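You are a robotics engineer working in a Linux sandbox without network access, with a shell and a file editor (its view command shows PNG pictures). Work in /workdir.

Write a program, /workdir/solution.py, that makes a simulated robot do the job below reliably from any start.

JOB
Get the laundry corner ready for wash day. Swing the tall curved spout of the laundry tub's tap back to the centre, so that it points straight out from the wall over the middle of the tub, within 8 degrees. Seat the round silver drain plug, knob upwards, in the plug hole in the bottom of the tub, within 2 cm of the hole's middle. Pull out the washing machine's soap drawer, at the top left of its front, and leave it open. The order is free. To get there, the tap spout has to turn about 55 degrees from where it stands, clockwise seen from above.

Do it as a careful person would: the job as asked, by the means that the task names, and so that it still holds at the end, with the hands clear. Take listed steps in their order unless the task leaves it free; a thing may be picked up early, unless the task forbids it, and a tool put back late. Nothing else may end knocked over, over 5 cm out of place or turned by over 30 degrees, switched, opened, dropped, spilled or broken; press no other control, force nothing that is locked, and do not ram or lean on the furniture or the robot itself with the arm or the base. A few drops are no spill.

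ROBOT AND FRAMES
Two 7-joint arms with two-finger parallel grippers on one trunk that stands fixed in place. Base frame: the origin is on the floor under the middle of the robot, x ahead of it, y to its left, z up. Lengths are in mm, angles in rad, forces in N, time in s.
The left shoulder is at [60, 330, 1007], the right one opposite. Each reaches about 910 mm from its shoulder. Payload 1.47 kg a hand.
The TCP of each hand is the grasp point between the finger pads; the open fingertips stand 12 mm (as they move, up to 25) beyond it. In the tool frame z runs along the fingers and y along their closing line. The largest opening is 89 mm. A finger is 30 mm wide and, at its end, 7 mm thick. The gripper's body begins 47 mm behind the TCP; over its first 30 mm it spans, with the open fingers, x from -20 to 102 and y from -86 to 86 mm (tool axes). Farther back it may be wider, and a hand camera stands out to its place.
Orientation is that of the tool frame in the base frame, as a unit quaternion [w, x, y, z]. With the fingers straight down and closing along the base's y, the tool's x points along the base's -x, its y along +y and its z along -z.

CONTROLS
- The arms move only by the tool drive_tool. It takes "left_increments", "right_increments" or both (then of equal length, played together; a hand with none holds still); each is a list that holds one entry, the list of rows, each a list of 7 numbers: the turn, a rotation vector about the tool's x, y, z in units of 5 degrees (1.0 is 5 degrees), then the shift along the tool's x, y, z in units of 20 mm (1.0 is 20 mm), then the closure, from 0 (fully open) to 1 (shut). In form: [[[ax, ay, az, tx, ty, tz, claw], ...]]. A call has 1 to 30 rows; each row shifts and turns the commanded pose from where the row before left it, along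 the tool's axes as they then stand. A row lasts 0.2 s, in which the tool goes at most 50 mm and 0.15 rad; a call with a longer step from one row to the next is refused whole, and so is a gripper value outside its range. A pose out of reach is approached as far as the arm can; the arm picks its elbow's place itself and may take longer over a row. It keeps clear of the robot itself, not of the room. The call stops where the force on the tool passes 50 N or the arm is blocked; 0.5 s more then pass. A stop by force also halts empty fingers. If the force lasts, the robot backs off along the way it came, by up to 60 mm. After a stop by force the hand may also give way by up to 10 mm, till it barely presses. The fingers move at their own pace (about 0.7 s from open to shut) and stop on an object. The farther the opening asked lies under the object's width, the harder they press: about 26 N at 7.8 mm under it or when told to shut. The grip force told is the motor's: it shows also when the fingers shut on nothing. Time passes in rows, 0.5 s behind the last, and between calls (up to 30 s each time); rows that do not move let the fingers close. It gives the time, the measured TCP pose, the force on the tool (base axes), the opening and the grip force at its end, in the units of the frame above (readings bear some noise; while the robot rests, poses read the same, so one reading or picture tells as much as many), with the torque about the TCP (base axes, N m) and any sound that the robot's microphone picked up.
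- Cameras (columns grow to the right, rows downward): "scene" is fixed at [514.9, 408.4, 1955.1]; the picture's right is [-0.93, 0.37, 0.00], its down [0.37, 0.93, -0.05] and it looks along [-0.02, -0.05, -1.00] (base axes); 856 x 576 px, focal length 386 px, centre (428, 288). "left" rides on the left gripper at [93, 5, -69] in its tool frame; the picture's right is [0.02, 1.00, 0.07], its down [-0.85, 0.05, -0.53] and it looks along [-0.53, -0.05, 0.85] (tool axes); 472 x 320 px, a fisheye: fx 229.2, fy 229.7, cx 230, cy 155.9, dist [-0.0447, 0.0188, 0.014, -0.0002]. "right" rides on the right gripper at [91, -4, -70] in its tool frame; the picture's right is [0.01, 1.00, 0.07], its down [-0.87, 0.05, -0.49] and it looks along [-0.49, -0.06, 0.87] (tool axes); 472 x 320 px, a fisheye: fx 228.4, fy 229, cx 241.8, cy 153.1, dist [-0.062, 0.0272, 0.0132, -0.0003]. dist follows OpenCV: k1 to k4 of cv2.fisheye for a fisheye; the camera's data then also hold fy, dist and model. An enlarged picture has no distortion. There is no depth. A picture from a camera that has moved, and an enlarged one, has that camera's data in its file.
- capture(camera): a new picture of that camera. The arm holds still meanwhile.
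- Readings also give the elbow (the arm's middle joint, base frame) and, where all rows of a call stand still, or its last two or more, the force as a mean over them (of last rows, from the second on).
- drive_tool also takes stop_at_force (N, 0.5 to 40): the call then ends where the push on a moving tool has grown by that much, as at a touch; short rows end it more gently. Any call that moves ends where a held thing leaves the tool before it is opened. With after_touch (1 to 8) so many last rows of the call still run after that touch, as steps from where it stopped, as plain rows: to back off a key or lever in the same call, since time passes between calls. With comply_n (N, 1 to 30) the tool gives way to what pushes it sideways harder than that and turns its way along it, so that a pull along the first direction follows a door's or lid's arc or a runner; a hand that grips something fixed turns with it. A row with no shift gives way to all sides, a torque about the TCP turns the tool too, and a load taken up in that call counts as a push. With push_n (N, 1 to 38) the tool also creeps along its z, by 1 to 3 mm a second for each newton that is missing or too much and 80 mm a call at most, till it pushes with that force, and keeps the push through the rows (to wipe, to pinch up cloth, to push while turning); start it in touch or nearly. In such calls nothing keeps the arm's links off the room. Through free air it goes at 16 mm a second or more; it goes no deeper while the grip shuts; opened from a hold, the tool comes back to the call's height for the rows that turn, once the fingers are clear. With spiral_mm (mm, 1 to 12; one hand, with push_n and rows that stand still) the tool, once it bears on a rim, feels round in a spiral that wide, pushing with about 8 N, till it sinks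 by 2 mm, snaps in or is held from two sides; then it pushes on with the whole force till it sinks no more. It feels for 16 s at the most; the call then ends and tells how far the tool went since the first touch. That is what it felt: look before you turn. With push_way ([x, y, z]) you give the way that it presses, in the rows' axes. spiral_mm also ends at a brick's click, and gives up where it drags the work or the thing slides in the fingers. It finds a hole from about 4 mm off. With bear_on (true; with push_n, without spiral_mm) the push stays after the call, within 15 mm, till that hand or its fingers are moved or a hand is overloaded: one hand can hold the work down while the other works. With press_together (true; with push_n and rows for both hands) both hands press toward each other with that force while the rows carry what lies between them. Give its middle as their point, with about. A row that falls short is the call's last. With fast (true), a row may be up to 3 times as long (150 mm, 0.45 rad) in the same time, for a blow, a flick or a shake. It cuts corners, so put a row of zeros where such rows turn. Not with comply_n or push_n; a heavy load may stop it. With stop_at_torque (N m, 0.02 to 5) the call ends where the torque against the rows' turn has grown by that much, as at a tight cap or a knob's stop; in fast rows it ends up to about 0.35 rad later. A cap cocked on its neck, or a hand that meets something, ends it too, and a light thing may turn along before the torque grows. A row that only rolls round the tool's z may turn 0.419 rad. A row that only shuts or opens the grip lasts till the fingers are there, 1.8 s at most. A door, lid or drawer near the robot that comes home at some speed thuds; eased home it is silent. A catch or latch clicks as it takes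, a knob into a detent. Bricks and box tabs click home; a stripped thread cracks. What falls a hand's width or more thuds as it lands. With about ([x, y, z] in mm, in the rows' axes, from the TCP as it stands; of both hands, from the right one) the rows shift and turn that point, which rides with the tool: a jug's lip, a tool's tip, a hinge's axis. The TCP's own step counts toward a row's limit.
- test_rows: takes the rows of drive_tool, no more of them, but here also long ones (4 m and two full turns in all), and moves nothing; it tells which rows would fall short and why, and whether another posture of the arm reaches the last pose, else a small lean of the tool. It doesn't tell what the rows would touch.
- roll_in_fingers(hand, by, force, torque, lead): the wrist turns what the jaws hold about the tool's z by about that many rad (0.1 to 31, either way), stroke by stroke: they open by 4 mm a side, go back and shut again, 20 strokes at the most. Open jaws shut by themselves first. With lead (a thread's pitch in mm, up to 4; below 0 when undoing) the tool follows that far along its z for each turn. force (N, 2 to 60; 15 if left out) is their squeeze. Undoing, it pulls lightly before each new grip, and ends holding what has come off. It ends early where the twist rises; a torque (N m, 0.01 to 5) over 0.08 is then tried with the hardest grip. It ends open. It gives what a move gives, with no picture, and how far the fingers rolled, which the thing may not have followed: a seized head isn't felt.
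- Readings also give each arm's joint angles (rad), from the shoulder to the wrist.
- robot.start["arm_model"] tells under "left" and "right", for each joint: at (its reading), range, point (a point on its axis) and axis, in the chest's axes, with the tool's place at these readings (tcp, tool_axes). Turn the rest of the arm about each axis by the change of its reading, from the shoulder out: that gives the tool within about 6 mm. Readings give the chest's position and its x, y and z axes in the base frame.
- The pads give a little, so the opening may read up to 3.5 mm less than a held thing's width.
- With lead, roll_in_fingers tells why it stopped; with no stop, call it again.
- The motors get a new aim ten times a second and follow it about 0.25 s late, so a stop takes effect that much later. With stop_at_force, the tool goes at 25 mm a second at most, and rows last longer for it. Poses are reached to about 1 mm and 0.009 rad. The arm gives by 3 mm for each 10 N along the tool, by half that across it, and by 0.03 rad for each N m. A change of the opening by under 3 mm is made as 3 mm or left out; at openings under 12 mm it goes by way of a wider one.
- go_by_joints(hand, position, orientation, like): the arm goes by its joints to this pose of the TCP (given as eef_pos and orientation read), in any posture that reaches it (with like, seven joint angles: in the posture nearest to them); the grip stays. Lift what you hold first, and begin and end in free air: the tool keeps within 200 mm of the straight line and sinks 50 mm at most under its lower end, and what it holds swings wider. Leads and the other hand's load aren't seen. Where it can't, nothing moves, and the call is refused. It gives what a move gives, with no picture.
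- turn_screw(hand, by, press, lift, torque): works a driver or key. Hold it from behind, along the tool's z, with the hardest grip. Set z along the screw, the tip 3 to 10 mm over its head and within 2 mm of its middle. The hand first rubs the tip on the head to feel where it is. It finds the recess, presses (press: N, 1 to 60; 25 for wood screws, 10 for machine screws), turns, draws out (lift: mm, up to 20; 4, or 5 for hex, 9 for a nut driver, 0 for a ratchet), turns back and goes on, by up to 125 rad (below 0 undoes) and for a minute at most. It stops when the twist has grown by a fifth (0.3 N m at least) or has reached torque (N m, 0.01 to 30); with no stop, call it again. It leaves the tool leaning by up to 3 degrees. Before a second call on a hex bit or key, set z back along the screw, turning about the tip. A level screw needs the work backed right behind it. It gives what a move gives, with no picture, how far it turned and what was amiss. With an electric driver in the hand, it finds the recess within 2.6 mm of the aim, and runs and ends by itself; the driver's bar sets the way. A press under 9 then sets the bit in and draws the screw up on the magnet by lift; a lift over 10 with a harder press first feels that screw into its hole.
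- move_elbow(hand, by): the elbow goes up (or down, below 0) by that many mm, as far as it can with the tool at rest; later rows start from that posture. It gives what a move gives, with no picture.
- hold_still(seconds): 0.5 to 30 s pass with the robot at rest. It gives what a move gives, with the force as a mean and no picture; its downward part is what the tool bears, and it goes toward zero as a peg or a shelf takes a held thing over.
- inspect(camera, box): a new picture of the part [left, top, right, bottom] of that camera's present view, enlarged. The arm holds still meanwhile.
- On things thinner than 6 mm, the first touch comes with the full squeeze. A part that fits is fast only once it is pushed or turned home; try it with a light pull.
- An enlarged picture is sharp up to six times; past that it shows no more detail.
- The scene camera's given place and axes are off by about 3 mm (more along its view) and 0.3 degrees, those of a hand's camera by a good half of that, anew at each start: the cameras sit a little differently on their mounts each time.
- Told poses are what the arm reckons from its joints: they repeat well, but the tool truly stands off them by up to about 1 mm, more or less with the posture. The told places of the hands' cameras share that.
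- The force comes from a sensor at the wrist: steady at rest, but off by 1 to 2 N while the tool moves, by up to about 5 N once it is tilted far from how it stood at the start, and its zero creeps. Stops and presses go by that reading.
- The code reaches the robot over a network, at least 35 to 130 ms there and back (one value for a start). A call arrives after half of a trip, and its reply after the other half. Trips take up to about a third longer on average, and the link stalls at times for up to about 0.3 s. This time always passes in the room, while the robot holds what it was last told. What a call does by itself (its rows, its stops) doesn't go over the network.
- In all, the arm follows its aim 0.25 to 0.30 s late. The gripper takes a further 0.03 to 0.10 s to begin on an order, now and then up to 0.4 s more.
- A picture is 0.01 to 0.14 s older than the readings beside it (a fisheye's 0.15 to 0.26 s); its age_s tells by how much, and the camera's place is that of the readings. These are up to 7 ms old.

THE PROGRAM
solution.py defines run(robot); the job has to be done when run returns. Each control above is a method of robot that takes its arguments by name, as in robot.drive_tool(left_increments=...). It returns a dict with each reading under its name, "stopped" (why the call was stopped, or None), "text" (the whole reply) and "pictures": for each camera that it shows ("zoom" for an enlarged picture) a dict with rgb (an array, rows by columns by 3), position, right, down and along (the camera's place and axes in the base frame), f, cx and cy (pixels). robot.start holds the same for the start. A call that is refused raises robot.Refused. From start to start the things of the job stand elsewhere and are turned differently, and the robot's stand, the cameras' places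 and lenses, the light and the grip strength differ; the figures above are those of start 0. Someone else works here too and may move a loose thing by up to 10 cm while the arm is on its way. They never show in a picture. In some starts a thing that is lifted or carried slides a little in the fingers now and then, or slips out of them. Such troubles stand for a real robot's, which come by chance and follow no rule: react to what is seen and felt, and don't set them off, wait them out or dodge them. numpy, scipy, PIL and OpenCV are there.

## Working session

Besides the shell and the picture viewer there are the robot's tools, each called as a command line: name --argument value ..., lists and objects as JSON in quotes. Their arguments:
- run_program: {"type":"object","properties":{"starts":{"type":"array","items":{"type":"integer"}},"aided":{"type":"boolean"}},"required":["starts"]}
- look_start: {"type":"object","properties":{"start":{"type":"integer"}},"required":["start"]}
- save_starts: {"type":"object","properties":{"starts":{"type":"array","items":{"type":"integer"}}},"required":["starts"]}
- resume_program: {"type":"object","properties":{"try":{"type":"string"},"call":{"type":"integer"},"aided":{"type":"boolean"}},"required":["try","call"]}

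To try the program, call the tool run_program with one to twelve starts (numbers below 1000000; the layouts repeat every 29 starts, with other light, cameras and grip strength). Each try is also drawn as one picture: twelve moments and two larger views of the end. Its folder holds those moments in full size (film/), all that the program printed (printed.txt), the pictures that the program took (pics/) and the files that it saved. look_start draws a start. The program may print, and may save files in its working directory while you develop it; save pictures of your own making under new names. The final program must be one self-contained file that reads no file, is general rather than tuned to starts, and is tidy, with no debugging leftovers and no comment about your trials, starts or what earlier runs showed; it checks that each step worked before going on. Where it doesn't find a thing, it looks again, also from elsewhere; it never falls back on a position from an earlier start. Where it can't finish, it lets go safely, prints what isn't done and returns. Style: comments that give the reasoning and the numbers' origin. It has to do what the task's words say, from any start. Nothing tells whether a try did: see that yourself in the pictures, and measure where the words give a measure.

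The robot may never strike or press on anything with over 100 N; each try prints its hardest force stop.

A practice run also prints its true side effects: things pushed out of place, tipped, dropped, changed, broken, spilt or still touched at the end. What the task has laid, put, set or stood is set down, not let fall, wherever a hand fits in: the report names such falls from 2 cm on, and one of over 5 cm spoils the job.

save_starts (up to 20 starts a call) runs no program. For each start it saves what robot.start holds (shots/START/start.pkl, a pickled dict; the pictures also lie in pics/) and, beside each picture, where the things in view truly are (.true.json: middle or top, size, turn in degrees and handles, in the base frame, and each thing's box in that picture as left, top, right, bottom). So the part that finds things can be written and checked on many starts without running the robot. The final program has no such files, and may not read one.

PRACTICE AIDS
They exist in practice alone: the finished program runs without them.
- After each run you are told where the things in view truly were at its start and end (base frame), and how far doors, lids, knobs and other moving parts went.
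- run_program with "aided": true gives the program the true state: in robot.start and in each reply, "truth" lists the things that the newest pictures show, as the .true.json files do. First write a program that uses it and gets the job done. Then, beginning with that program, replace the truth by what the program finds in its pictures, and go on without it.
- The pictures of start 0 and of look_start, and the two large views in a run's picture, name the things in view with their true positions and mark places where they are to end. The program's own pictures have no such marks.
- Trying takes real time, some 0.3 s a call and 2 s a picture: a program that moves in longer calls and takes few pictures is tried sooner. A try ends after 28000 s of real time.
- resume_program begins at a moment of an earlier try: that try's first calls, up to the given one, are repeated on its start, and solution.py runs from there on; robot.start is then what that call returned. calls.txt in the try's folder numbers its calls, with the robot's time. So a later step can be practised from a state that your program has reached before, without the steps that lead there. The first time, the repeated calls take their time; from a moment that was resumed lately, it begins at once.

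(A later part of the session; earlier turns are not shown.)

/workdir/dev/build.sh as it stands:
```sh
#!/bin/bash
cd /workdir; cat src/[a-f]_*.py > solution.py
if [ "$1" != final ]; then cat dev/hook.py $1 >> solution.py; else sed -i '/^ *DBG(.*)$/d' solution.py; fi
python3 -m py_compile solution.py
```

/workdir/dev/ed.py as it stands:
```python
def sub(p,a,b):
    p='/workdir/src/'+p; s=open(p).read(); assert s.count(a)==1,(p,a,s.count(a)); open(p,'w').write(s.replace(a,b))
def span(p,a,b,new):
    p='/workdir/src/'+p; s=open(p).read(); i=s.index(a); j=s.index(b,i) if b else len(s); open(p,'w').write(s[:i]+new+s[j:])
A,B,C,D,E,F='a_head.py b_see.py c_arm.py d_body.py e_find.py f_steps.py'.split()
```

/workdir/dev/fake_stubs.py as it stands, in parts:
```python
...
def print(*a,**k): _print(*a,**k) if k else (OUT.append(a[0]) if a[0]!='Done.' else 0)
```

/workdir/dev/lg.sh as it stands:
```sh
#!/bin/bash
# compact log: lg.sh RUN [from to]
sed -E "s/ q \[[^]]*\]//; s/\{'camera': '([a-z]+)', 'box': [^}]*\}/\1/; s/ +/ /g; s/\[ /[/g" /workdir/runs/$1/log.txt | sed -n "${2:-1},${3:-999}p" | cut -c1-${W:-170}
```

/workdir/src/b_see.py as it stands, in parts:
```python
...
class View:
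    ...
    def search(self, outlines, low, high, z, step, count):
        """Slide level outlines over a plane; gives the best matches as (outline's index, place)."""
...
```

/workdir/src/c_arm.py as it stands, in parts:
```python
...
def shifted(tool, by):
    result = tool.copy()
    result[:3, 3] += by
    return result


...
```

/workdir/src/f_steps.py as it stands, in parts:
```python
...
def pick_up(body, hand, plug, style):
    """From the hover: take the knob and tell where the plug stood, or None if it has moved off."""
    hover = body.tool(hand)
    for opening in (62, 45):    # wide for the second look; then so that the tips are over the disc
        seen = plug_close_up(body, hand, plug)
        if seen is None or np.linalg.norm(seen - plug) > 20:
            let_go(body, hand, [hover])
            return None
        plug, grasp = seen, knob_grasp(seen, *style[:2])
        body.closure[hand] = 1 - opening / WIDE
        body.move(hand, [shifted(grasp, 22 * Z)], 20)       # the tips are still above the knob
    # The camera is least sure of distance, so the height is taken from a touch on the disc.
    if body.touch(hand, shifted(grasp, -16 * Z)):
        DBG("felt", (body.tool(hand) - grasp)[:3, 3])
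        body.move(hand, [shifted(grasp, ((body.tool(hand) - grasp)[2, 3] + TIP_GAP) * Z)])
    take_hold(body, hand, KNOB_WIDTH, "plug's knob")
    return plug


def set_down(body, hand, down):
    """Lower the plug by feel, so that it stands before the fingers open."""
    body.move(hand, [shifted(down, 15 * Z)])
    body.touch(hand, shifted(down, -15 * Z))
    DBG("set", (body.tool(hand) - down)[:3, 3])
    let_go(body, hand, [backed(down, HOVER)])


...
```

```bash
cd /workdir && cat > dev/sm.py <<'EOF'
"""one-line summary of logs"""
import sys,re,glob,numpy as np
for d in sorted(sum((glob.glob('/workdir/runs/'+p) for p in sys.argv[1:]),[]),key=lambda d:(d.split('_')[0],int(d.split('start')[1]))):
    try: L=open(d+'/log.txt').read().split('\n')
    except FileNotFoundError: continue
    F=[];out=[]
    for l in L:
        m=re.search(r'#(\d+) (\w+) (\w) .* F \[([^\]]*)\]',l)
        if m: F.append((round(float(np.linalg.norm([float(x) for x in m[4].split()])),1),'#'+m[1]))
        if 'held thing' in l: out.append('SLIP'+l.split()[0]+' '+re.search(r'row \d+',l)[0])
        elif '!!' in l and 'changed by as much' not in l: out.append(l.split()[0]+l.split('!!')[1][:90])
        if 'REFUSED' in l: out.append(l[:140])
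        if l.startswith('LIKE'):
            a=[eval(x) for x in re.findall(r'\[[^\]]*\]',l)]; e=abs(np.subtract(a[1],a[2])).max()
            if e>.3: out.append('LIKE%.1f'%e)
        if l.startswith(('felt','set ')): out.append(l.split()[0][0]+l.replace(']','').split()[-1])
        if l.startswith(('carry','spout style','drawer style')): out.append(re.sub(r' +',' ',l.replace('style ','').replace('.00','').replace('. ',' ').replace('.]',']').replace('[0 0 0] ','').replace('spout left 0','S').replace('drawer ','D').replace('carry ','C')).rsplit('.',1)[0])
    print(d.split('/')[-1],sorted(F)[-1],'|'.join(out))
EOF
python3 dev/sm.py '016*'
```

```text
016_start2 (14.0, '#80') Cright [ 466 -213 300] [73 14 11 45] 14|f-4.|SLIP#26 row 4|Cright [ 466 -213 300] [215 0 10 45] 24|f-4.1|s0.2|Cleft [21 7 3 45] 23|f-3.4|s0.4|S (-70, 0, 1) 17|Dright ledge 87 (-75, 0, -1) -6|Dright panel 190 (0, 0, -1) 18
016_start4 (4.1, '#56') Cright [ 466 -213 300] [ 65 30 -14 45] 28|f-5.5|s-1.8|Cleft [112 0 16 45] 31|f-5.3|s-1.1|S (0, 15, 1) 35|Dright ledge 190 (15, 0, 1) 19
016_start12 (4.8, '#54') Cleft [74 0 10 45] 30|f-5.6|s-2.1|S (-10, 0, 1) 35|Dright ledge 87 (45, 0, 1) 1|Dright panel 154 (20, 0, -1) 12
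016_start16 (8.4, '#56') Cright [ 466 -213 300] [34 14 7 45] 30|f-8.2|s-3.9|Cleft [20 14 1 45] 18|f-8.1|s-4.4|S (-60, 15, 1) -1|Dright ledge 87 (-75, 0, 1) -6|Dright panel 190 (0, 0, 1) 10
016_start37 (13.8, '#71') Cright [ 466 -213 300] [77 14 2 45] 27|f-10.|s-5.9|Cleft [18 14 2 45] 31|f-10.1|s-6.|S (-40, 15, 1) 27|Dright ledge 87 (60, 0, 1) 3|Dright panel 190 (0, 0, 1) 17
016_start41 (11.0, '#91') Cright [ 466 -213 300] [111 0 -5 45] 31|f-1.2|SLIP#23 row 10|Cleft [65 7 4 45] 10|f-1.5|SLIP#41 row 1|Cleft [65 7 3 45] 10|f-1.6|s6.7|S (-60, 15, 1) 21|Dright ledge 87 (60, 0, 1) 8|Dright panel 190 (0, 0, 1) 25
016_start77 (4.9, '#36') Cleft [131 0 16 45] 31|f-5.5|s-1.5|S (0, 15, 1) 36|Dright ledge 190 (15, 0, -1) 40
016_start104 (6.9, '#72') Cleft [ 29 45 21 115] -38|f-2.1|s1.1|S (10, 0, 1) 40|LIKE0.7|Dright ledge 190 (30, 0, 1) 11
```

```bash
cd /workdir && dev/lg.sh 016_start2 | sed -n '30,36p;92,150p'; dev/lg.sh 016_start37 | grep -A6 -B3 '#70 '
```

```text
felt [-0.1 -0. -4. ]
 #23 drive r t 34.30 p [689.3 -282.6 880.6] F [0.2 -0.3 -0.1] w 44.80 
 #24 drive r t 35.90 p [689.4 -282.7 880.6] F [0.3 -0.5 0. ] w 20.40 
 #25 drive r t 37.10 p [688.7 -282.8 925.2] F [0.1 -0.3 -0.4] w 20.40 
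 #26 drive r t 38.10 p [596.9 -224.3 926.1] F [0. -0.3 0.3] w 0.00 !! stopped in row 4 (right hand): the held thing left the tool; the commanded pose is now the measured 
 #27 drive r t 38.90 p [596.8 -224. 925. ] F [0.4 -0.2 0.1] w 0.00 
 #28 drive r t 40.50 p [596.9 -224. 925.1] F [0.3 -0.2 -0.1] w 44.50 
 #69 go_by l t 108.80 p [632. 365.4 1154.1] F [-0.1 0.2 -0.2] w 88.80 dq 0.01
 #70 go_by l t 110.70 p [489. 463.5 1193.4] F [-0.1 0.2 -0.1] w 88.80 dq 0.03
 #71 go_by l t 111.80 p [337.1 490.5 1207.8] F [0.1 0.3 -0.1] w 88.80 dq 0.06
 #72 inspect scene [(' spout', 55.0, None), ('plug', [750.0, 278.0, 557.0], 0), ('drawer', 0.0, None)]
best 54.50 0.79 0.61
spout style left 0.00 (-70, 0, 1) 17.89
 #73 go_by l t 116.90 p [648.2 343.6 1482.5] F [0.2 0.1 -0.3] w 88.80 dq 0.09
 #74 go_by l t 118.10 p [767.4 351.6 1341.7] F [0.7 0.4 -0.3] w 88.80 dq 0.03
 #75 go_by l t 119.30 p [833.8 316.9 1211.1] F [-0.1 0.1 0.1] w 88.80 dq 0.03
 #76 go_by l t 120.60 p [857.2 251.7 1125.5] F [-0.1 -0.2 0. ] w 88.80 dq 0.02
 #77 go_by l t 121.80 p [847.6 145.4 1090.1] F [-0.1 0.1 0.2] w 88.80 dq 0.01
 #78 drive l t 127.10 p [906.1 130.4 1088.6] F [0. 0.2 -0.1] w 88.80 
 #79 drive l t 128.90 p [906.4 132.3 1089.5] F [1.4 2.3 0.3] w 22.70 
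 #80 drive l t 134.30 p [829. 285.4 1089.3] F [13.9 0.2 1.4] w 22.70 
 #81 drive l t 135.10 p [829.1 289. 1089.6] F [13.2 0.4 1.2] w 22.70 
 #82 drive l t 136.90 p [828.5 288.8 1089.4] F [0.3 0.2 -0.3] w 49.30 
 #83 drive l t 138.30 p [805.4 343.9 1089.8] F [0.3 0.2 -0.3] w 49.30 
 #84 drive l t 139.90 p [805.5 344. 1089.8] F [0.2 0.1 -0.3] w 88.80 
 #85 go_by l t 141.80 p [770.1 359.6 1163.6] F [0.2 0.4 -0.1] w 88.80 dq 0.07
 #86 go_by l t 143.00 p [713.1 326.1 1233.3] F [0.3 0.3 -0.3] w 88.80 dq 0.06
 #87 go_by l t 144.50 p [528.7 177. 1316.9] F [-0.1 0.3 -0.2] w 88.80 dq 0.02
 #88 go_by l t 146.70 p [336.7 491. 1207.5] F [0. 0.4 -0.1] w 88.80 dq 0.07
 #89 inspect scene [(' spout', 2.1, None), ('plug', [750.0, 278.0, 557.0], 0), ('drawer', 0.0, None)]
best 2.00 0.60 0.30
 #90 go_by r t 149.70 p [400.5 -516.2 1074.9] F [0.5 0. 0.1] w 88.50 dq 0.01
 #91 go_by r t 151.30 p [438.6 -273.9 914.8] F [0.7 -0.1 0.3] w 88.50 dq 0.01
 #92 inspect right [(' spout', 2.1, None), ('plug', [750.0, 278.0, 557.0], 0), ('drawer', 0.0, None)]
best 1 0.55 0.32
drawer style right ledge 87 (-75, 0, -1) -6.91
 #93 go_by r t 154.40 p [287.7 -259.7 805.3] F [-0.5 -0.4 -0.2] w 88.80 dq 0.11
 #94 go_by r t 156.30 p [447.4 -144.4 746.5] F [-0.2 -0.8 -0.6] w 88.50 dq 0.02
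 #95 drive r t 157.90 p [447.2 -144.3 746.1] F [-0.3 -1. -0.4] w 51.50 
 #96 drive r t 163.30 p [461.7 -192.4 745.9] F [-0.2 -0.9 -0.4] w 51.50 
 #97 drive r t 164.90 p [462.4 -191.4 748.2] F [0. 0.2 4.8] w 24.10 
 #98 drive r t 167.80 p [378.1 -193.8 748.3] F [1. -0.9 5.8] w 24.10 
 #99 drive r t 169.80 p [377.9 -193.8 748.4] F [-0.1 -1.1 -0.3] w 49.60 
 #100 drive r t 170.80 p [364.2 -155.4 746. ] F [0. -1. -0.6] w 49.60 
 #101 drive r t 172.60 p [364.6 -155.8 745.8] F [-0.1 -1.1 -0.4] w 88.80 
 #102 go_by r t 175.00 p [275.4 -229.8 874.7] F [-0.1 -0.7 -0.5] w 88.80 dq 0.06
 #103 go_by r t 176.40 p [331.9 -236.1 877.4] F [0.4 -0.4 0.2] w 88.80 dq 0.00
 #104 go_by r t 177.70 p [377.4 -232.3 929.9] F [0.9 -0.1 0.1] w 88.80 dq 0.01
 #105 inspect right [(' spout', 2.1, None), ('plug', [750.0, 278.0, 557.0], 0), ('drawer', 84.5, None)]
best 80 0.40 0.23
 #106 go_by r t 179.20 p [405.9 -273.5 962.4] F [0.7 -0.1 0.2] w 88.80 dq 0.01
 #107 inspect right [(' spout', 2.1, None), ('plug', [750.0, 278.0, 557.0], 0), ('drawer', 84.5, None)]
best 81 0.55 0.26
drawer style right panel 190 (0, 0, -1) 18.96
 #108 go_by r t 181.00 p [410.6 -257.6 946.1] F [0.5 0. 0.1] w 88.80 dq 0.03
 #109 go_by r t 182.20 p [414. -241.1 926.7] F [0.6 0.2 0.3] w 88.80 dq 0.03
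 #110 go_by r t 183.60 p [416.7 -225.4 904.5] F [0.5 0. 0.3] w 88.80 dq 0.04
 #111 go_by r t 184.90 p [417.1 -210.4 879.4] F [0.7 0.1 0.4] w 88.80 dq 0.03
 #112 drive r t 186.40 p [416.8 -210.2 879.2] F [0.5 0.1 0.2] w 48.70 
 #113 drive r t 191.80 p [416.3 -210.7 818.8] F [0.4 0. -0.2] w 48.70 
 #114 drive r t 193.40 p [416.7 -210.3 819.1] F [-0.6 -0.3 1.8] w 22.70 
 #115 drive r t 196.40 p [307.6 -213.1 819.1] F [1.5 0.4 0.1] w 22.70 
 #116 drive r t 197.80 p [307.6 -213.1 819.1] F [0.5 0.1 0.1] w 49.60 
 #117 drive r t 199.20 p [307.4 -213.3 880.1] F [0.3 0.3 0.2] w 49.60 
 #118 drive r t 200.80 p [307.4 -213.2 879.9] F [0.5 0.2 0.2] w 88.80 
 #119 go_by r t 203.40 p [331.4 19. 1009.7] F [1.1 0.4 0.6] w 88.80 dq 0.01
 #67 go_by r t 134.80 p [412.8 -378.1 762.4] F [0. 0.8 -0.6] w 88.70 dq 0.01
 #68 drive r t 136.50 p [412.7 -378. 762.4] F [-0.2 0.6 -0.4] w 51.70 
 #69 drive r t 141.20 p [435.1 -333.2 762.9] F [-0.2 0.6 -0.4] w 51.70 
 #70 drive r t 142.90 p [434. -333.4 758.2] F [-1.1 3. -8.5] w 24.10 
 #71 drive r t 145.90 p [374.8 -337.2 758.5] F [0.6 4.1 -13.2] w 24.10 
 #72 drive r t 148.10 p [374.9 -337.2 758.5] F [-0.1 0.7 -0.5] w 49.60 
 #73 drive r t 149.10 p [356.1 -372.2 762.6] F [-0.1 0.7 -0.4] w 49.60 
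 #74 drive r t 150.80 p [356.1 -372.1 762.5] F [0. 0.7 -0.5] w 88.70 
 #75 go_by r t 154.00 p [340.9 -481.8 816.6] F [-0.7 0.6 -0.9] w 88.70 dq 0.05
 #76 go_by r t 155.30 p [302.1 -582.1 900.6] F [-0.6 0.8 -0.6] w 88.70 dq 0.03
```

View /workdir/runs/016_start2/film.png

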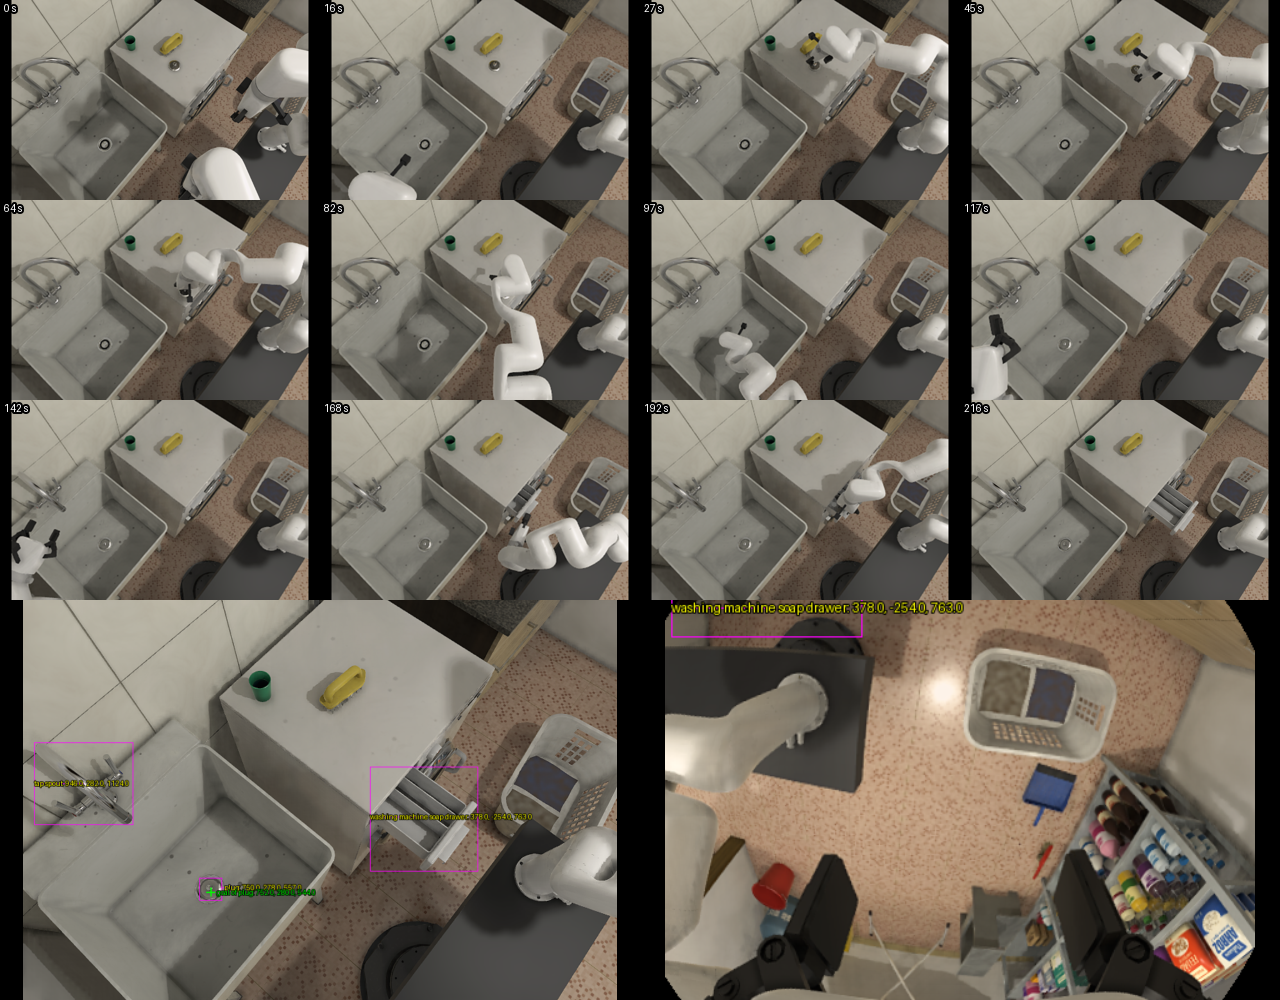

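```bash
cd /workdir && python3 - <<'EOF'
exec(open('dev/ed.py').read())
sub(F,"shifted(grasp, -16 * Z)","shifted(grasp, -22 * Z)")
sub(F,"shifted(down, -15 * Z)","shifted(down, -22 * Z)")
sub(F,"shifted(down, 15 * Z)","shifted(down, 20 * Z)")
EOF
dev/build.sh
```

```text
(no output)
```

run_program --starts '[120,121,122,123,124,125,126,127,128,129,130,131]' --aided false

```text
start 120: the program ran to its end; ended at 158 s after 90 calls; force stops 0; side effects: none; picture: runs/017_start120/film.png
truly, at the start (base frame, mm): tap spout middle [671.0, 762.0, 1127.0], turned to 55.0 degrees (shut 0.0, open 60.0); plug middle [842.0, -97.0, 861.0], turned 114.0 degrees; laundry tub plug hole top [457.0, 661.0, 547.0], turned -49.0 degrees; washing machine soap drawer middle [631.0, 116.0, 767.0], slid to 35.2 (shut 0.0, open 200.0)
truly, at the end (base frame, mm): tap spout middle [604.0, 787.0, 1127.0], turned to 1.0 degrees (shut 0.0, open 60.0); plug middle [459.0, 662.0, 561.0], turned 116.0 degrees; laundry tub plug hole top [457.0, 661.0, 547.0], turned -49.0 degrees; washing machine soap drawer middle [511.0, 12.0, 767.0], slid to 194.1 (shut 0.0, open 200.0); fuse box cover middle [-216.0, 491.0, 1404.0], turned to -0.0 degrees (shut 0.0, open 100.0)
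truly, parts that move: tap spout turns from 0 (shut) to 60 (open) degrees: 55 at the start, 1 to 55 on the way, 1 at the end; washing machine soap drawer slides from 0 (shut) to 200 (open) mm: 35.2 at the start, 33.1 to 194.1 on the way, 194.1 at the end; fuse box cover turns from 0 (shut) to 100 (open) degrees: -0 at the start, -0 to -0 on the way, -0 at the end; hot tap turns from 0 (shut) to 85 (open) degrees: 0 at the start, 0 to 0 on the way, 0 at the end; cold tap turns from 0 (shut) to 85 (open) degrees: 0 at the start, 0 to 0 on the way, 0 at the end; washing machine power button slides from 0 (shut) to 2 (open) mm: -0 at the start, -0 to -0 on the way, -0 at the end; washing machine program dial turns from 0 (shut) to 315 (open) degrees: 0 at the start, 0 to 0 on the way, 0 at the end; washing machine start button slides from 0 (shut) to 2 (open) mm: -0 at the start, -0 to -0 on the way, -0 at the end
Done.

start 121: the program ran to its end; ended at 139 s after 76 calls; force stops 0; side effects: none; picture: runs/017_start121/film.png
truly, at the start (base frame, mm): tap spout middle [635.0, 796.0, 1129.0], turned to 55.0 degrees (shut 0.0, open 60.0); plug middle [645.0, 162.0, 863.0], turned 133.0 degrees; laundry tub plug hole top [431.0, 677.0, 549.0], turned -44.0 degrees; washing machine soap drawer middle [647.0, 146.0, 769.0], slid to 39.1 (shut 0.0, open 200.0)
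truly, at the end (base frame, mm): tap spout middle [566.0, 817.0, 1129.0], turned to -0.6 degrees (shut 0.0, open 60.0); plug middle [435.0, 679.0, 563.0], turned 147.0 degrees; laundry tub plug hole top [431.0, 677.0, 549.0], turned -44.0 degrees; washing machine soap drawer middle [544.0, 39.0, 769.0], slid to 188.1 (shut 0.0, open 200.0)
truly, parts that move: tap spout turns from 0 (shut) to 60 (open) degrees: 55 at the start, -0.6 to 55.3 on the way, -0.6 at the end; washing machine soap drawer slides from 0 (shut) to 200 (open) mm: 39.1 at the start, 37.3 to 188.1 on the way, 188.1 at the end; cold tap turns from 0 (shut) to 85 (open) degrees: 0 at the start, 0 to 0 on the way, 0 at the end; hot tap turns from 0 (shut) to 85 (open) degrees: 0 at the start, 0 to 0 on the way, 0 at the end; washing machine program dial turns from 0 (shut) to 315 (open) degrees: 0 at the start, 0 to 0 on the way, 0 at the end; washing machine door turns from 0 (shut) to 130 (open) degrees: 0 at the start, 0 to 0 on the way, 0 at the end
Done.

start 122: the program ran to its end; ended at 203 s after 109 calls; force stops 0; side effects: none; picture: runs/017_start122/film.png
truly, at the start (base frame, mm): tap spout middle [745.0, 737.0, 1129.0], turned to 55.0 degrees (shut 0.0, open 60.0); plug middle [827.0, 91.0, 862.0], turned -6.0 degrees; laundry tub plug hole top [529.0, 641.0, 549.0], turned -50.0 degrees; washing machine soap drawer middle [694.0, 96.0, 768.0], slid to 28.5 (shut 0.0, open 200.0); service area breaker middle [-92.0, 560.0, 1427.0], turned to 28.0 degrees (shut -28.0, open 28.0); fuse box cover middle [-148.0, 487.0, 1405.0], turned to -0.0 degrees (shut 0.0, open 100.0)
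truly, at the end (base frame, mm): tap spout middle [679.0, 764.0, 1129.0], turned to 0.4 degrees (shut 0.0, open 60.0); plug middle [529.0, 641.0, 562.0], turned 93.0 degrees; laundry tub plug hole top [529.0, 641.0, 549.0], turned -50.0 degrees; washing machine soap drawer middle [574.0, -4.0, 768.0], slid to 185.1 (shut 0.0, open 200.0); service area breaker middle [-92.0, 560.0, 1427.0], turned to 28.0 degrees (shut -28.0, open 28.0); fuse box cover middle [-148.0, 487.0, 1405.0], turned to -0.0 degrees (shut 0.0, open 100.0)
truly, parts that move: tap spout turns from 0 (shut) to 60 (open) degrees: 55 at the start, 0.3 to 55 on the way, 0.4 at the end; washing machine soap drawer slides from 0 (shut) to 200 (open) mm: 28.5 at the start, 28.5 to 187.3 on the way, 185.1 at the end; service area breaker turns from -28 (shut) to 28 (open) degrees: 28 at the start, 28 to 28 on the way, 28 at the end; fuse box cover turns from 0 (shut) to 100 (open) degrees: -0 at the start, -0 to -0 on the way, -0 at the end; hot tap turns from 0 (shut) to 85 (open) degrees: 0 at the start, 0 to 0 on the way, 0 at the end; cold tap turns from 0 (shut) to 85 (open) degrees: 0 at the start, 0 to 0 on the way, 0 at the end; washing machine program dial turns from 0 (shut) to 315 (open) degrees: 0 at the start, 0 to 0 on the way, 0 at the end; washing machine power button slides from 0 (shut) to 2 (open) mm: -0 at the start, -0 to -0 on the way, -0 at the end
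seat_plug: the plug slipped out of the fingers
seat_plug: the plug slipped out of the fingers
Done.

start 123: the program ran to its end; ended at 124 s after 64 calls; force stops 0; side effects: none; picture: runs/017_start123/film.png
truly, at the start (base frame, mm): tap spout middle [644.0, 803.0, 1125.0], turned to 55.0 degrees (shut 0.0, open 60.0); plug middle [720.0, 215.0, 858.0], turned -67.0 degrees; laundry tub plug hole top [436.0, 690.0, 545.0], turned -46.0 degrees; washing machine soap drawer middle [665.0, 180.0, 764.0], slid to 0.0 (shut 0.0, open 200.0)
truly, at the end (base frame, mm): tap spout middle [576.0, 824.0, 1125.0], turned to 0.9 degrees (shut 0.0, open 60.0); plug middle [438.0, 689.0, 558.0], turned -14.0 degrees; laundry tub plug hole top [436.0, 690.0, 545.0], turned -46.0 degrees; washing machine soap drawer middle [534.0, 53.0, 764.0], slid to 182.8 (shut 0.0, open 200.0)
truly, parts that move: tap spout turns from 0 (shut) to 60 (open) degrees: 55 at the start, 0.9 to 55 on the way, 0.9 at the end; washing machine soap drawer slides from 0 (shut) to 200 (open) mm: 0 at the start, 0 to 183.2 on the way, 182.8 at the end; cold tap turns from 0 (shut) to 85 (open) degrees: 0 at the start, 0 to 0 on the way, 0 at the end; hot tap turns from 0 (shut) to 85 (open) degrees: 0 at the start, 0 to 0 on the way, 0 at the end; washing machine program dial turns from 0 (shut) to 315 (open) degrees: 0 at the start, 0 to 0 on the way, 0 at the end; washing machine power button slides from 0 (shut) to 2 (open) mm: -0 at the start, -0 to -0 on the way, -0 at the end; washing machine door turns from 0 (shut) to 130 (open) degrees: 0 at the start, 0 to 0 on the way, 0 at the end
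Done.

start 124: the program ran to its end; ended at 227 s after 131 calls; force stops 0; side effects: none; picture: runs/017_start124/film.png
truly, at the start (base frame, mm): tap spout middle [958.0, 208.0, 1123.0], turned to 55.0 degrees (shut 0.0, open 60.0); plug middle [793.0, -199.0, 856.0], turned 23.0 degrees; laundry tub plug hole top [727.0, 258.0, 543.0], turned -86.0 degrees; washing machine soap drawer middle [537.0, -280.0, 762.0], slid to 31.8 (shut 0.0, open 200.0)
truly, at the end (base frame, mm): tap spout middle [921.0, 267.0, 1123.0], turned to 1.9 degrees (shut 0.0, open 60.0); plug middle [724.0, 257.0, 556.0], turned 29.0 degrees; laundry tub plug hole top [727.0, 258.0, 543.0], turned -86.0 degrees; washing machine soap drawer middle [375.0, -290.0, 762.0], slid to 193.4 (shut 0.0, open 200.0)
truly, parts that move: tap spout turns from 0 (shut) to 60 (open) degrees: 55 at the start, 1.9 to 55 on the way, 1.9 at the end; washing machine soap drawer slides from 0 (shut) to 200 (open) mm: 31.8 at the start, 31.8 to 193.4 on the way, 193.4 at the end; hot tap turns from 0 (shut) to 85 (open) degrees: 0 at the start, 0 to 0 on the way, 0 at the end; cold tap turns from 0 (shut) to 85 (open) degrees: 0 at the start, 0 to 0 on the way, 0 at the end; washing machine program dial turns from 0 (shut) to 315 (open) degrees: 0 at the start, 0 to 0 on the way, 0 at the end; washing machine door turns from 0 (shut) to 130 (open) degrees: 0 at the start, 0 to 0 on the way, 0 at the end
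Done.

start 125: the program ran to its end; ended at 137 s after 77 calls; force stops 0; side effects: none; picture: runs/017_start125/film.png
truly, at the start (base frame, mm): tap spout middle [700.0, 775.0, 1131.0], turned to 55.0 degrees (shut 0.0, open 60.0); plug middle [787.0, 221.0, 864.0], turned -77.0 degrees; laundry tub plug hole top [494.0, 660.0, 551.0], turned -45.0 degrees; washing machine soap drawer middle [709.0, 133.0, 771.0], slid to 28.4 (shut 0.0, open 200.0)
truly, at the end (base frame, mm): tap spout middle [633.0, 796.0, 1131.0], turned to 0.9 degrees (shut 0.0, open 60.0); plug middle [497.0, 661.0, 565.0], turned -72.0 degrees; laundry tub plug hole top [494.0, 660.0, 551.0], turned -45.0 degrees; washing machine soap drawer middle [596.0, 20.0, 771.0], slid to 188.3 (shut 0.0, open 200.0); service area breaker middle [-116.0, 523.0, 1430.0], turned to 28.0 degrees (shut -28.0, open 28.0); fuse box cover middle [-166.0, 445.0, 1408.0], turned to -0.0 degrees (shut 0.0, open 100.0)
truly, parts that move: tap spout turns from 0 (shut) to 60 (open) degrees: 55 at the start, 0.9 to 55.8 on the way, 0.9 at the end; washing machine soap drawer slides from 0 (shut) to 200 (open) mm: 28.4 at the start, 27.7 to 188.3 on the way, 188.3 at the end; service area breaker turns from -28 (shut) to 28 (open) degrees: 28 at the start, 28 to 28 on the way, 28 at the end; fuse box cover turns from 0 (shut) to 100 (open) degrees: -0 at the start, -0 to -0 on the way, -0 at the end; hot tap turns from 0 (shut) to 85 (open) degrees: 0 at the start, 0 to 0 on the way, 0 at the end; cold tap turns from 0 (shut) to 85 (open) degrees: 0 at the start, 0 to 0 on the way, 0 at the end; washing machine program dial turns from 0 (shut) to 315 (open) degrees: 0 at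 the start, 0 to 0 on the way, 0 at the end; washing machine power button slides from 0 (shut) to 2 (open) mm: -0 at the start, -0 to -0 on the way, -0 at the end
Done.

start 126: the program ran to its end; ended at 137 s after 79 calls; force stops 0; side effects: none; picture: runs/017_start126/film.png
truly, at the start (base frame, mm): tap spout middle [543.0, 868.0, 1131.0], turned to 55.0 degrees (shut 0.0, open 60.0); plug middle [773.0, 278.0, 865.0], turned 57.0 degrees; laundry tub plug hole top [352.0, 729.0, 551.0], turned -38.0 degrees; washing machine soap drawer middle [629.0, 233.0, 771.0], slid to 26.2 (shut 0.0, open 200.0)
truly, at the end (base frame, mm): tap spout middle [473.0, 881.0, 1131.0], turned to 0.3 degrees (shut 0.0, open 60.0); plug middle [354.0, 728.0, 565.0], turned 74.0 degrees; laundry tub plug hole top [352.0, 729.0, 551.0], turned -38.0 degrees; washing machine soap drawer middle [529.0, 106.0, 771.0], slid to 187.8 (shut 0.0, open 200.0)
truly, parts that move: tap spout turns from 0 (shut) to 60 (open) degrees: 55 at the start, 0.3 to 55.5 on the way, 0.3 at the end; washing machine soap drawer slides from 0 (shut) to 200 (open) mm: 26.2 at the start, 26.2 to 187.8 on the way, 187.8 at the end; cold tap turns from 0 (shut) to 85 (open) degrees: 0 at the start, 0 to 0 on the way, 0 at the end; hot tap turns from 0 (shut) to 85 (open) degrees: 0 at the start, 0 to 0 on the way, 0 at the end; washing machine program dial turns from 0 (shut) to 315 (open) degrees: 0 at the start, 0 to 0 on the way, 0 at the end; washing machine power button slides from 0 (shut) to 2 (open) mm: -0 at the start, -0 to -0 on the way, -0 at the end; washing machine door turns from 0 (shut) to 130 (open) degrees: 0 at the start, 0 to 0 on the way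, 0 at the end; washing machine start button slides from 0 (shut) to 2 (open) mm: -0 at the start, -0 to -0 on the way, -0 at the end
Done.

start 127: the program ran to its end; ended at 155 s after 80 calls; force stops 0; side effects: none; picture: runs/017_start127/film.png
truly, at the start (base frame, mm): tap spout middle [615.0, 836.0, 1127.0], turned to 55.0 degrees (shut 0.0, open 60.0); plug middle [650.0, 284.0, 861.0], turned 156.0 degrees; laundry tub plug hole top [419.0, 704.0, 547.0], turned -40.0 degrees; washing machine soap drawer middle [695.0, 218.0, 767.0], slid to 0.0 (shut 0.0, open 200.0); service area breaker middle [-178.0, 517.0, 1426.0], turned to 28.0 degrees (shut -28.0, open 28.0); fuse box cover middle [-221.0, 435.0, 1404.0], turned to -0.0 degrees (shut 0.0, open 100.0)
truly, at the end (base frame, mm): tap spout middle [545.0, 851.0, 1127.0], turned to 0.3 degrees (shut 0.0, open 60.0); plug middle [419.0, 701.0, 561.0], turned 166.0 degrees; laundry tub plug hole top [419.0, 704.0, 547.0], turned -40.0 degrees; washing machine soap drawer middle [575.0, 77.0, 767.0], slid to 184.6 (shut 0.0, open 200.0); service area breaker middle [-178.0, 517.0, 1426.0], turned to 28.0 degrees (shut -28.0, open 28.0)
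truly, parts that move: tap spout turns from 0 (shut) to 60 (open) degrees: 55 at the start, 0.3 to 55 on the way, 0.3 at the end; washing machine soap drawer slides from 0 (shut) to 200 (open) mm: 0 at the start, 0 to 184.6 on the way, 184.6 at the end; service area breaker turns from -28 (shut) to 28 (open) degrees: 28 at the start, 28 to 28 on the way, 28 at the end; fuse box cover turns from 0 (shut) to 100 (open) degrees: -0 at the start, -0 to -0 on the way, -0 at the end; hot tap turns from 0 (shut) to 85 (open) degrees: 0 at the start, 0 to 0 on the way, 0 at the end; cold tap turns from 0 (shut) to 85 (open) degrees: 0 at the start, 0 to 0 on the way, 0 at the end; washing machine program dial turns from 0 (shut) to 315 (open) degrees: 0 at the start, 0 to 0 on the way, 0 at the end; washing machine power button slides from 0 (shut) to 2 (open) mm: -0 at the start, -0 to -0 on the way, -0 at the end
Done.

start 128: the program ran to its end; ended at 190 s after 107 calls; force stops 0; side effects: none; picture: runs/017_start128/film.png
truly, at the start (base frame, mm): tap spout middle [994.0, 343.0, 1134.0], turned to 55.0 degrees (shut 0.0, open 60.0); plug middle [690.0, -474.0, 867.0], turned -91.0 degrees; laundry tub plug hole top [762.0, 383.0, 554.0], turned -84.0 degrees; washing machine soap drawer middle [625.0, -159.0, 773.0], slid to 0.0 (shut 0.0, open 200.0)
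truly, at the end (base frame, mm): tap spout middle [955.0, 401.0, 1134.0], turned to 1.5 degrees (shut 0.0, open 60.0); plug middle [759.0, 379.0, 568.0], turned -92.0 degrees; laundry tub plug hole top [762.0, 383.0, 554.0], turned -84.0 degrees; washing machine soap drawer middle [437.0, -178.0, 773.0], slid to 189.5 (shut 0.0, open 200.0)
truly, parts that move: tap spout turns from 0 (shut) to 60 (open) degrees: 55 at the start, 1.5 to 55 on the way, 1.5 at the end; washing machine soap drawer slides from 0 (shut) to 200 (open) mm: 0 at the start, 0 to 189.5 on the way, 189.5 at the end; hot tap turns from 0 (shut) to 85 (open) degrees: 0 at the start, 0 to 0 on the way, 0 at the end; cold tap turns from 0 (shut) to 85 (open) degrees: 0 at the start, 0 to 0 on the way, 0 at the end; washing machine power button slides from 0 (shut) to 2 (open) mm: -0 at the start, -0 to -0 on the way, -0 at the end; washing machine start button slides from 0 (shut) to 2 (open) mm: -0 at the start, -0 to -0 on the way, -0 at the end; washing machine program dial turns from 0 (shut) to 315 (open) degrees: 0 at the start, 0 to 0 on the way, 0 at the end; washer water valve turns from 0 (shut) to 90 (open) degrees: 0 at the start, 0 to 0 on the way, 0 at the end
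Done.

start 129: the program ran to its end; ended at 170 s after 92 calls; force stops 0; side effects: none; picture: runs/017_start129/film.png
truly, at the start (base frame, mm): tap spout middle [620.0, 799.0, 1130.0], turned to 55.0 degrees (shut 0.0, open 60.0); plug middle [720.0, 192.0, 863.0], turned 17.0 degrees; laundry tub plug hole top [415.0, 683.0, 550.0], turned -45.0 degrees; washing machine soap drawer middle [633.0, 157.0, 769.0], slid to 28.6 (shut 0.0, open 200.0)
truly, at the end (base frame, mm): tap spout middle [551.0, 821.0, 1130.0], turned to -0.7 degrees (shut 0.0, open 60.0); plug middle [415.0, 682.0, 563.0], turned 32.0 degrees; laundry tub plug hole top [415.0, 683.0, 550.0], turned -45.0 degrees; washing machine soap drawer middle [523.0, 46.0, 769.0], slid to 184.6 (shut 0.0, open 200.0)
truly, parts that move: tap spout turns from 0 (shut) to 60 (open) degrees: 55 at the start, -0.7 to 55 on the way, -0.7 at the end; washing machine soap drawer slides from 0 (shut) to 200 (open) mm: 28.6 at the start, 28.6 to 184.9 on the way, 184.6 at the end; hot tap turns from 0 (shut) to 85 (open) degrees: 0 at the start, 0 to 0 on the way, 0 at the end; cold tap turns from 0 (shut) to 85 (open) degrees: 0 at the start, 0 to 0 on the way, 0 at the end; washing machine program dial turns from 0 (shut) to 315 (open) degrees: 0 at the start, 0 to 0 on the way, 0 at the end; washing machine door turns from 0 (shut) to 130 (open) degrees: 0 at the start, 0 to 0 on the way, 0 at the end
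Done.

start 130: the program ran to its end; ended at 159 s after 91 calls; force stops 0; side effects: none; picture: runs/017_start130/film.png
truly, at the start (base frame, mm): tap spout middle [585.0, 837.0, 1138.0], turned to 55.0 degrees (shut 0.0, open 60.0); plug middle [798.0, 216.0, 872.0], turned -127.0 degrees; laundry tub plug hole top [387.0, 708.0, 558.0], turned -41.0 degrees; washing machine soap drawer middle [635.0, 195.0, 778.0], slid to 31.0 (shut 0.0, open 200.0)
truly, at the end (base frame, mm): tap spout middle [515.0, 854.0, 1138.0], turned to 0.0 degrees (shut 0.0, open 60.0); plug middle [392.0, 712.0, 572.0], turned -143.0 degrees; laundry tub plug hole top [387.0, 708.0, 558.0], turned -41.0 degrees; washing machine soap drawer middle [538.0, 85.0, 778.0], slid to 177.4 (shut 0.0, open 200.0)
truly, parts that move: tap spout turns from 0 (shut) to 60 (open) degrees: 55 at the start, 0 to 55.8 on the way, 0 at the end; washing machine soap drawer slides from 0 (shut) to 200 (open) mm: 31 at the start, 31 to 177.8 on the way, 177.4 at the end; cold tap turns from 0 (shut) to 85 (open) degrees: 0 at the start, 0 to 0 on the way, 0 at the end; hot tap turns from 0 (shut) to 85 (open) degrees: 0 at the start, 0 to 0 on the way, 0 at the end; washing machine program dial turns from 0 (shut) to 315 (open) degrees: 0 at the start, 0 to 0 on the way, 0 at the end; washing machine power button slides from 0 (shut) to 2 (open) mm: -0 at the start, -0 to -0 on the way, -0 at the end; washing machine door turns from 0 (shut) to 130 (open) degrees: 0 at the start, 0 to 0 on the way, 0 at the end
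seat_plug: the plug slipped out of the fingers
Done.

start 131: the program ran to its end; ended at 141 s after 77 calls; force stops 0; side effects: none; picture: runs/017_start131/film.png
truly, at the start (base frame, mm): tap spout middle [724.0, 747.0, 1125.0], turned to 55.0 degrees (shut 0.0, open 60.0); plug middle [752.0, 65.0, 859.0], turned -155.0 degrees; laundry tub plug hole top [507.0, 654.0, 545.0], turned -51.0 degrees; washing machine soap drawer middle [687.0, 126.0, 765.0], slid to 0.0 (shut 0.0, open 200.0)
truly, at the end (base frame, mm): tap spout middle [658.0, 776.0, 1125.0], turned to 0.6 degrees (shut 0.0, open 60.0); plug middle [504.0, 655.0, 559.0], turned -138.0 degrees; laundry tub plug hole top [507.0, 654.0, 545.0], turned -51.0 degrees; washing machine soap drawer middle [544.0, 10.0, 765.0], slid to 183.6 (shut 0.0, open 200.0)
truly, parts that move: tap spout turns from 0 (shut) to 60 (open) degrees: 55 at the start, 0.6 to 55 on the way, 0.6 at the end; washing machine soap drawer slides from 0 (shut) to 200 (open) mm: 0 at the start, 0 to 185.6 on the way, 183.6 at the end; hot tap turns from 0 (shut) to 85 (open) degrees: 0 at the start, 0 to 0 on the way, 0 at the end; cold tap turns from 0 (shut) to 85 (open) degrees: 0 at the start, 0 to 0 on the way, 0 at the end; washing machine program dial turns from 0 (shut) to 315 (open) degrees: 0 at the start, 0 to 0 on the way, 0 at the end; washing machine power button slides from 0 (shut) to 2 (open) mm: -0 at the start, -0 to -0 on the way, -0 at the end; washing machine door turns from 0 (shut) to 130 (open) degrees: 0 at the start, 0 to 0 on the way, 0 at the end
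Done.
```

```bash
cd /workdir; python3 dev/sm.py '017*'; dev/lg.sh 017_start130 | tail -32; dev/lg.sh 017_start124 | grep -v go_by | sed -n 1,50p
```

```text
017_start120 (11.9, '#79') Cright [ 466 -213 300] [ 66 30 -14 45] 29|f-0.3|s3.9|Cleft [112 0 16 45] 31|f-0.7|s8.3|S (0, 15, 1) 35|Dright ledge 190 (30, 0, 1) 33
017_start121 (2.2, '#63') Cleft [88 0 19 45] 31|Cleft [30 7 17 45] 28|f-4.6|s-0.5|S (-10, 15, 1) 36|Dright ledge 190 (15, 0, 1) 37
017_start122 (15.8, '#94') Cleft [53 32 11 45] 19|f-9.1|SLIP#21 row 4|Cleft [53 32 91 45] 22|f-9.|SLIP#39 row 4|Cleft [53 32 91 45] 22|f-9.1|s9.5|S (-20, 15, 1) 32|Dright ledge 190 (15, 0, -1) 40
017_start123 (14.1, '#50') Cleft [-84 0 53 45] 24|f-8.4|s-4.4|S (0, 15, 1) 37|Dright ledge 190 (15, 0, -1) 26
017_start124 (4.2, '#56') Cright [ 466 -213 300] [76 14 2 45] 22|f-6.8|s-2.7|Cleft [17 14 3 45] 31|f-6.2|s-1.8|S (-40, 15, 1) 31|Dright ledge 87 (60, 0, 1) 6|Dright panel 190 (0, 0, 1) 14
017_start125 (5.0, '#42') Cleft [37 14 5 45] 29|f-6.5|s-2.2|S (-20, 15, 1) 32|Dright ledge 190 (0, 0, -1) 43
017_start126 (7.1, '#63') Cleft [94 14 17 45] 17|f-6.|s-2.1|S (0, 15, 1) 37|Dright ledge 190 (0, 0, 1) 41
017_start127 (4.2, '#47') Cleft [96 0 10 45] 31|Cleft [-70 0 16 45] 29|f-5.6|s4.4|S (0, 15, 1) 32|Dright ledge 190 (0, 0, -1) 28
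017_start128 (11.4, '#81') Cright [ 466 -213 300] [131 0 -5 45] 31|f-8.2|s-4.3|Cleft [64 7 3 45] 12|f-7.7|s-4.|S (-30, 0, 1) 25|LIKE1.0|Dright ledge 87 (-60, 0, -1) 4|Dright panel 190 (0, 0, -1) 26
017_start129 (11.2, '#39') Cleft [-67 0 16 45] 27|f-8.|s-4.1|S (10, 0, 1) 37|Dright ledge 190 (15, 0, -1) 39|Cleft [171 0 -1 45] 32|f-8.1|s-3.8
017_start130 (12.0, '#71') Cleft [ 73 22 -23 45] 24|f-7.7|SLIP#18 row 4|Cleft [ 72 22 -23 45] 26|f-7.5|s-3.9|S (10, 0, 1) 36|Dright ledge 190 (15, 0, -1) 40
017_start131 (17.8, '#63') Cleft [10 14 17 45] 27|f-10.|s-6.1|S (-40, 0, 1) 34|Dright ledge 190 (15, 0, -1) 24
drawer style right ledge 190 (15, 0, -1) 40.16
 #66 go_by r t 119.00 p [476.1 86.6 838.9] F [0.4 0.8 0.5] w 89.00 dq 0.01
 #67 go_by r t 121.00 p [548.6 55.3 764.9] F [0.4 1.1 0.3] w 89.00 dq 0.03
 #68 drive r t 122.50 p [548.5 55.5 765.1] F [0.7 0.6 0.1] w 51.80 
 #69 drive r t 127.10 p [570.4 99.9 765. ] F [0.3 0.5 0.2] w 51.80 
 #70 drive r t 129.50 p [570.1 99.8 763.6] F [-0.6 -0.2 -3.1] w 23.70 
 #71 drive r t 133.70 p [473.5 -10.6 763.7] F [-1.8 4.3 -11.1] w 23.70 
 #72 drive r t 136.90 p [473.3 -10.5 762.5] F [0.1 0.8 -0.1] w 49.60 
 #73 drive r t 137.90 p [456.4 -47.6 765.4] F [0.4 0.7 0.3] w 49.60 
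 #74 drive r t 139.50 p [456.7 -47.6 765.5] F [0.7 1. 0.3] w 88.30 
 #75 go_by r t 141.70 p [316.6 7.2 693.6] F [0.4 0.1 0.3] w 88.30 dq 0.01
 #76 go_by r t 143.20 p [273.7 -10.5 701.8] F [0.2 0.6 -0.4] w 88.30 dq 0.03
 #77 go_by r t 144.50 p [312.4 -10.3 740.5] F [0. 0. -0.2] w 88.30 dq 0.04
 #78 go_by r t 145.70 p [348. -3.2 792.9] F [0. -0.1 -0.6] w 88.30 dq 0.04
 #79 go_by r t 147.50 p [394.6 16.3 927.8] F [0.3 0.7 -0.4] w 88.30 dq 0.04
 #80 inspect right []
best 182 0.41 0.23
 #81 go_by r t 150.30 p [392.2 -7.4 943.8] F [0.1 0.3 -0.4] w 88.30 dq 0.01
 #82 inspect right []
best 186 0.42 0.28
 #83 go_by r t 152.10 p [447.8 10.8 1020.1] F [0.6 1. -0.4] w 88.30 dq 0.04
 #84 go_by r t 153.60 p [436.8 -57.2 1016.1] F [-0.2 0.7 0.1] w 88.30 dq 0.03
 #85 inspect right []
best 190 0.44 0.23
 #86 go_by r t 155.50 p [419.7 -308. 1186.7] F [-0.3 0.2 -0.1] w 88.30 dq 0.01
 #87 go_by r t 156.90 p [318. -493.1 1221.5] F [-0.2 0.6 -0.3] w 88.30 dq 0.02
 #88 go_by r t 158.10 p [142. -638.9 1206.4] F [0. -0.3 -0.1] w 88.30 dq 0.01
 #89 inspect scene []
 #90 inspect scene []
 plug? [-1.4 5.2 6.7] 0.83 0.55 0.15
 #91 inspect scene []
best -1.00 0.75 0.55
corner [724.1 255.1 547.3 -86.2] 0.71
 #9 inspect scene []
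best 54.50 0.79 0.61
 #11 inspect left []
drain [723.6 255.2 543.2] 0.99
 #13 inspect scene []
 plug? [460.7 39.9 293.3] 0.74 0.70 0
carry right [466. -213. 300.] [76. 14. 2. 45.] 22.40
 #16 inspect right []
 plug? [457.5 38.8 296.1] 0.70 0.75 0
 #17 drive r t 26.20 p [792. -198.3 904.5] F [0.3 0. 0.2] w 62.00 
 #18 inspect right []
 plug? [457.1 38.3 292.9] 0.67 0.72 0
 #19 drive r t 28.20 p [793.7 -198.4 903.9] F [0.1 -0.1 0.1] w 44.90 
 #20 drive r t 31.60 p [794.2 -198. 875.3] F [0.3 -0.2 1.1] w 44.90 !! stopped in row 14 (right hand): the force on the tool changed by as much as was asked; the commande
felt [-0.4 0.3 -6.8]
 #21 drive r t 32.50 p [793.9 -198.1 879.8] F [0.3 -0.2 0.3] w 44.90 
 #22 drive r t 34.00 p [793.9 -198.2 879.6] F [0.2 -0.2 0.2] w 20.00 
 #23 drive r t 35.40 p [793.7 -198.1 927.1] F [0.3 0.1 -0.6] w 20.00 
 #24 drive r t 38.10 p [541.6 -223.6 912.9] F [0.2 -0.1 -0.2] w 20.00 
 #25 drive r t 39.00 p [541.8 -223.7 902.7] F [0.1 0.1 -0.3] w 20.00 
 #26 drive r t 41.90 p [541.2 -223.7 879.4] F [0.4 0.1 0.4] w 20.00 !! stopped in row 11 (right hand): the force on the tool changed by as much as was asked; the commande
set [-0. 0.5 -2.7]
 #27 drive r t 43.50 p [541.2 -223.7 879.4] F [0. -0.1 0.2] w 49.50 
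 #28 drive r t 45.00 p [523.7 -221.2 954.8] F [0.3 -0.1 0. ] w 49.50 
 #29 drive r t 46.60 p [523.6 -220.7 955.4] F [0.2 -0.1 0.1] w 88.90 
 #30 inspect right []
 plug? [466. -214.3 296.1] 0.54 0.66 0
carry left [0. 0. 0.] [17. 14. 3. 45.] 31.44
 #34 inspect left []
 plug? [468.8 -214.7 300.4] 0.77 0.67 0
 #35 drive l t 56.30 p [540.7 -226.1 904.7] F [0.3 0.3 0.2] w 62.00 
 #36 inspect left []
 plug? [469.4 -215.8 300. ] 0.80 0.73 0
 #37 drive l t 58.10 p [539.5 -226.5 904. ] F [0.7 0.2 -0.1] w 44.90 
 #38 drive l t 61.50 p [539. -226.3 875.9] F [0.9 -0.2 0.9] w 44.90 !! stopped in row 14 (left hand): the force on the tool changed by as much as was asked; the commanded
felt [-0.1 0.2 -6.2]
 #39 drive l t 62.40 p [539.1 -226.2 880.6] F [0.3 0.5 0. ] w 44.90 
 #40 drive l t 64.00 p [539.1 -226.1 880.3] F [0.4 0.6 -0.1] w 20.90 
 #41 drive l t 65.60 p [538.7 -226.8 927.1] F [0.3 -0.3 -0.2] w 20.90 
 #42 drive l t 69.90 p [724.5 255.1 614.2] F [1. -0.3 0.2] w 20.90 
 #43 drive l t 70.80 p [723.8 256.3 602.8] F [0.6 0.1 -0.2] w 20.90 
 #44 drive l t 73.80 p [724.2 256.1 580.3] F [0.1 0.4 0.8] w 20.90 !! stopped in row 12 (left hand): the force on the tool changed by as much as was asked; the commanded 
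set [0.1 1. -1.8]
 #45 drive l t 75.20 p [722.8 256. 580.4] F [0.7 0.1 0.2] w 49.30 
 #46 drive l t 76.80 p [715.7 272.3 655.2] F [0.7 0. 0.3] w 49.30 
 #47 drive l t 78.50 p [715.8 272.1 655.3] F [0.6 0.3 -0.2] w 88.90 
 #48 inspect left []
 plug? [1.6 -0.4 1.5] 0.67 0.60 0.07
 plug? [0.2 -0.5 -1.5] 0.79 0.78 0.07
```

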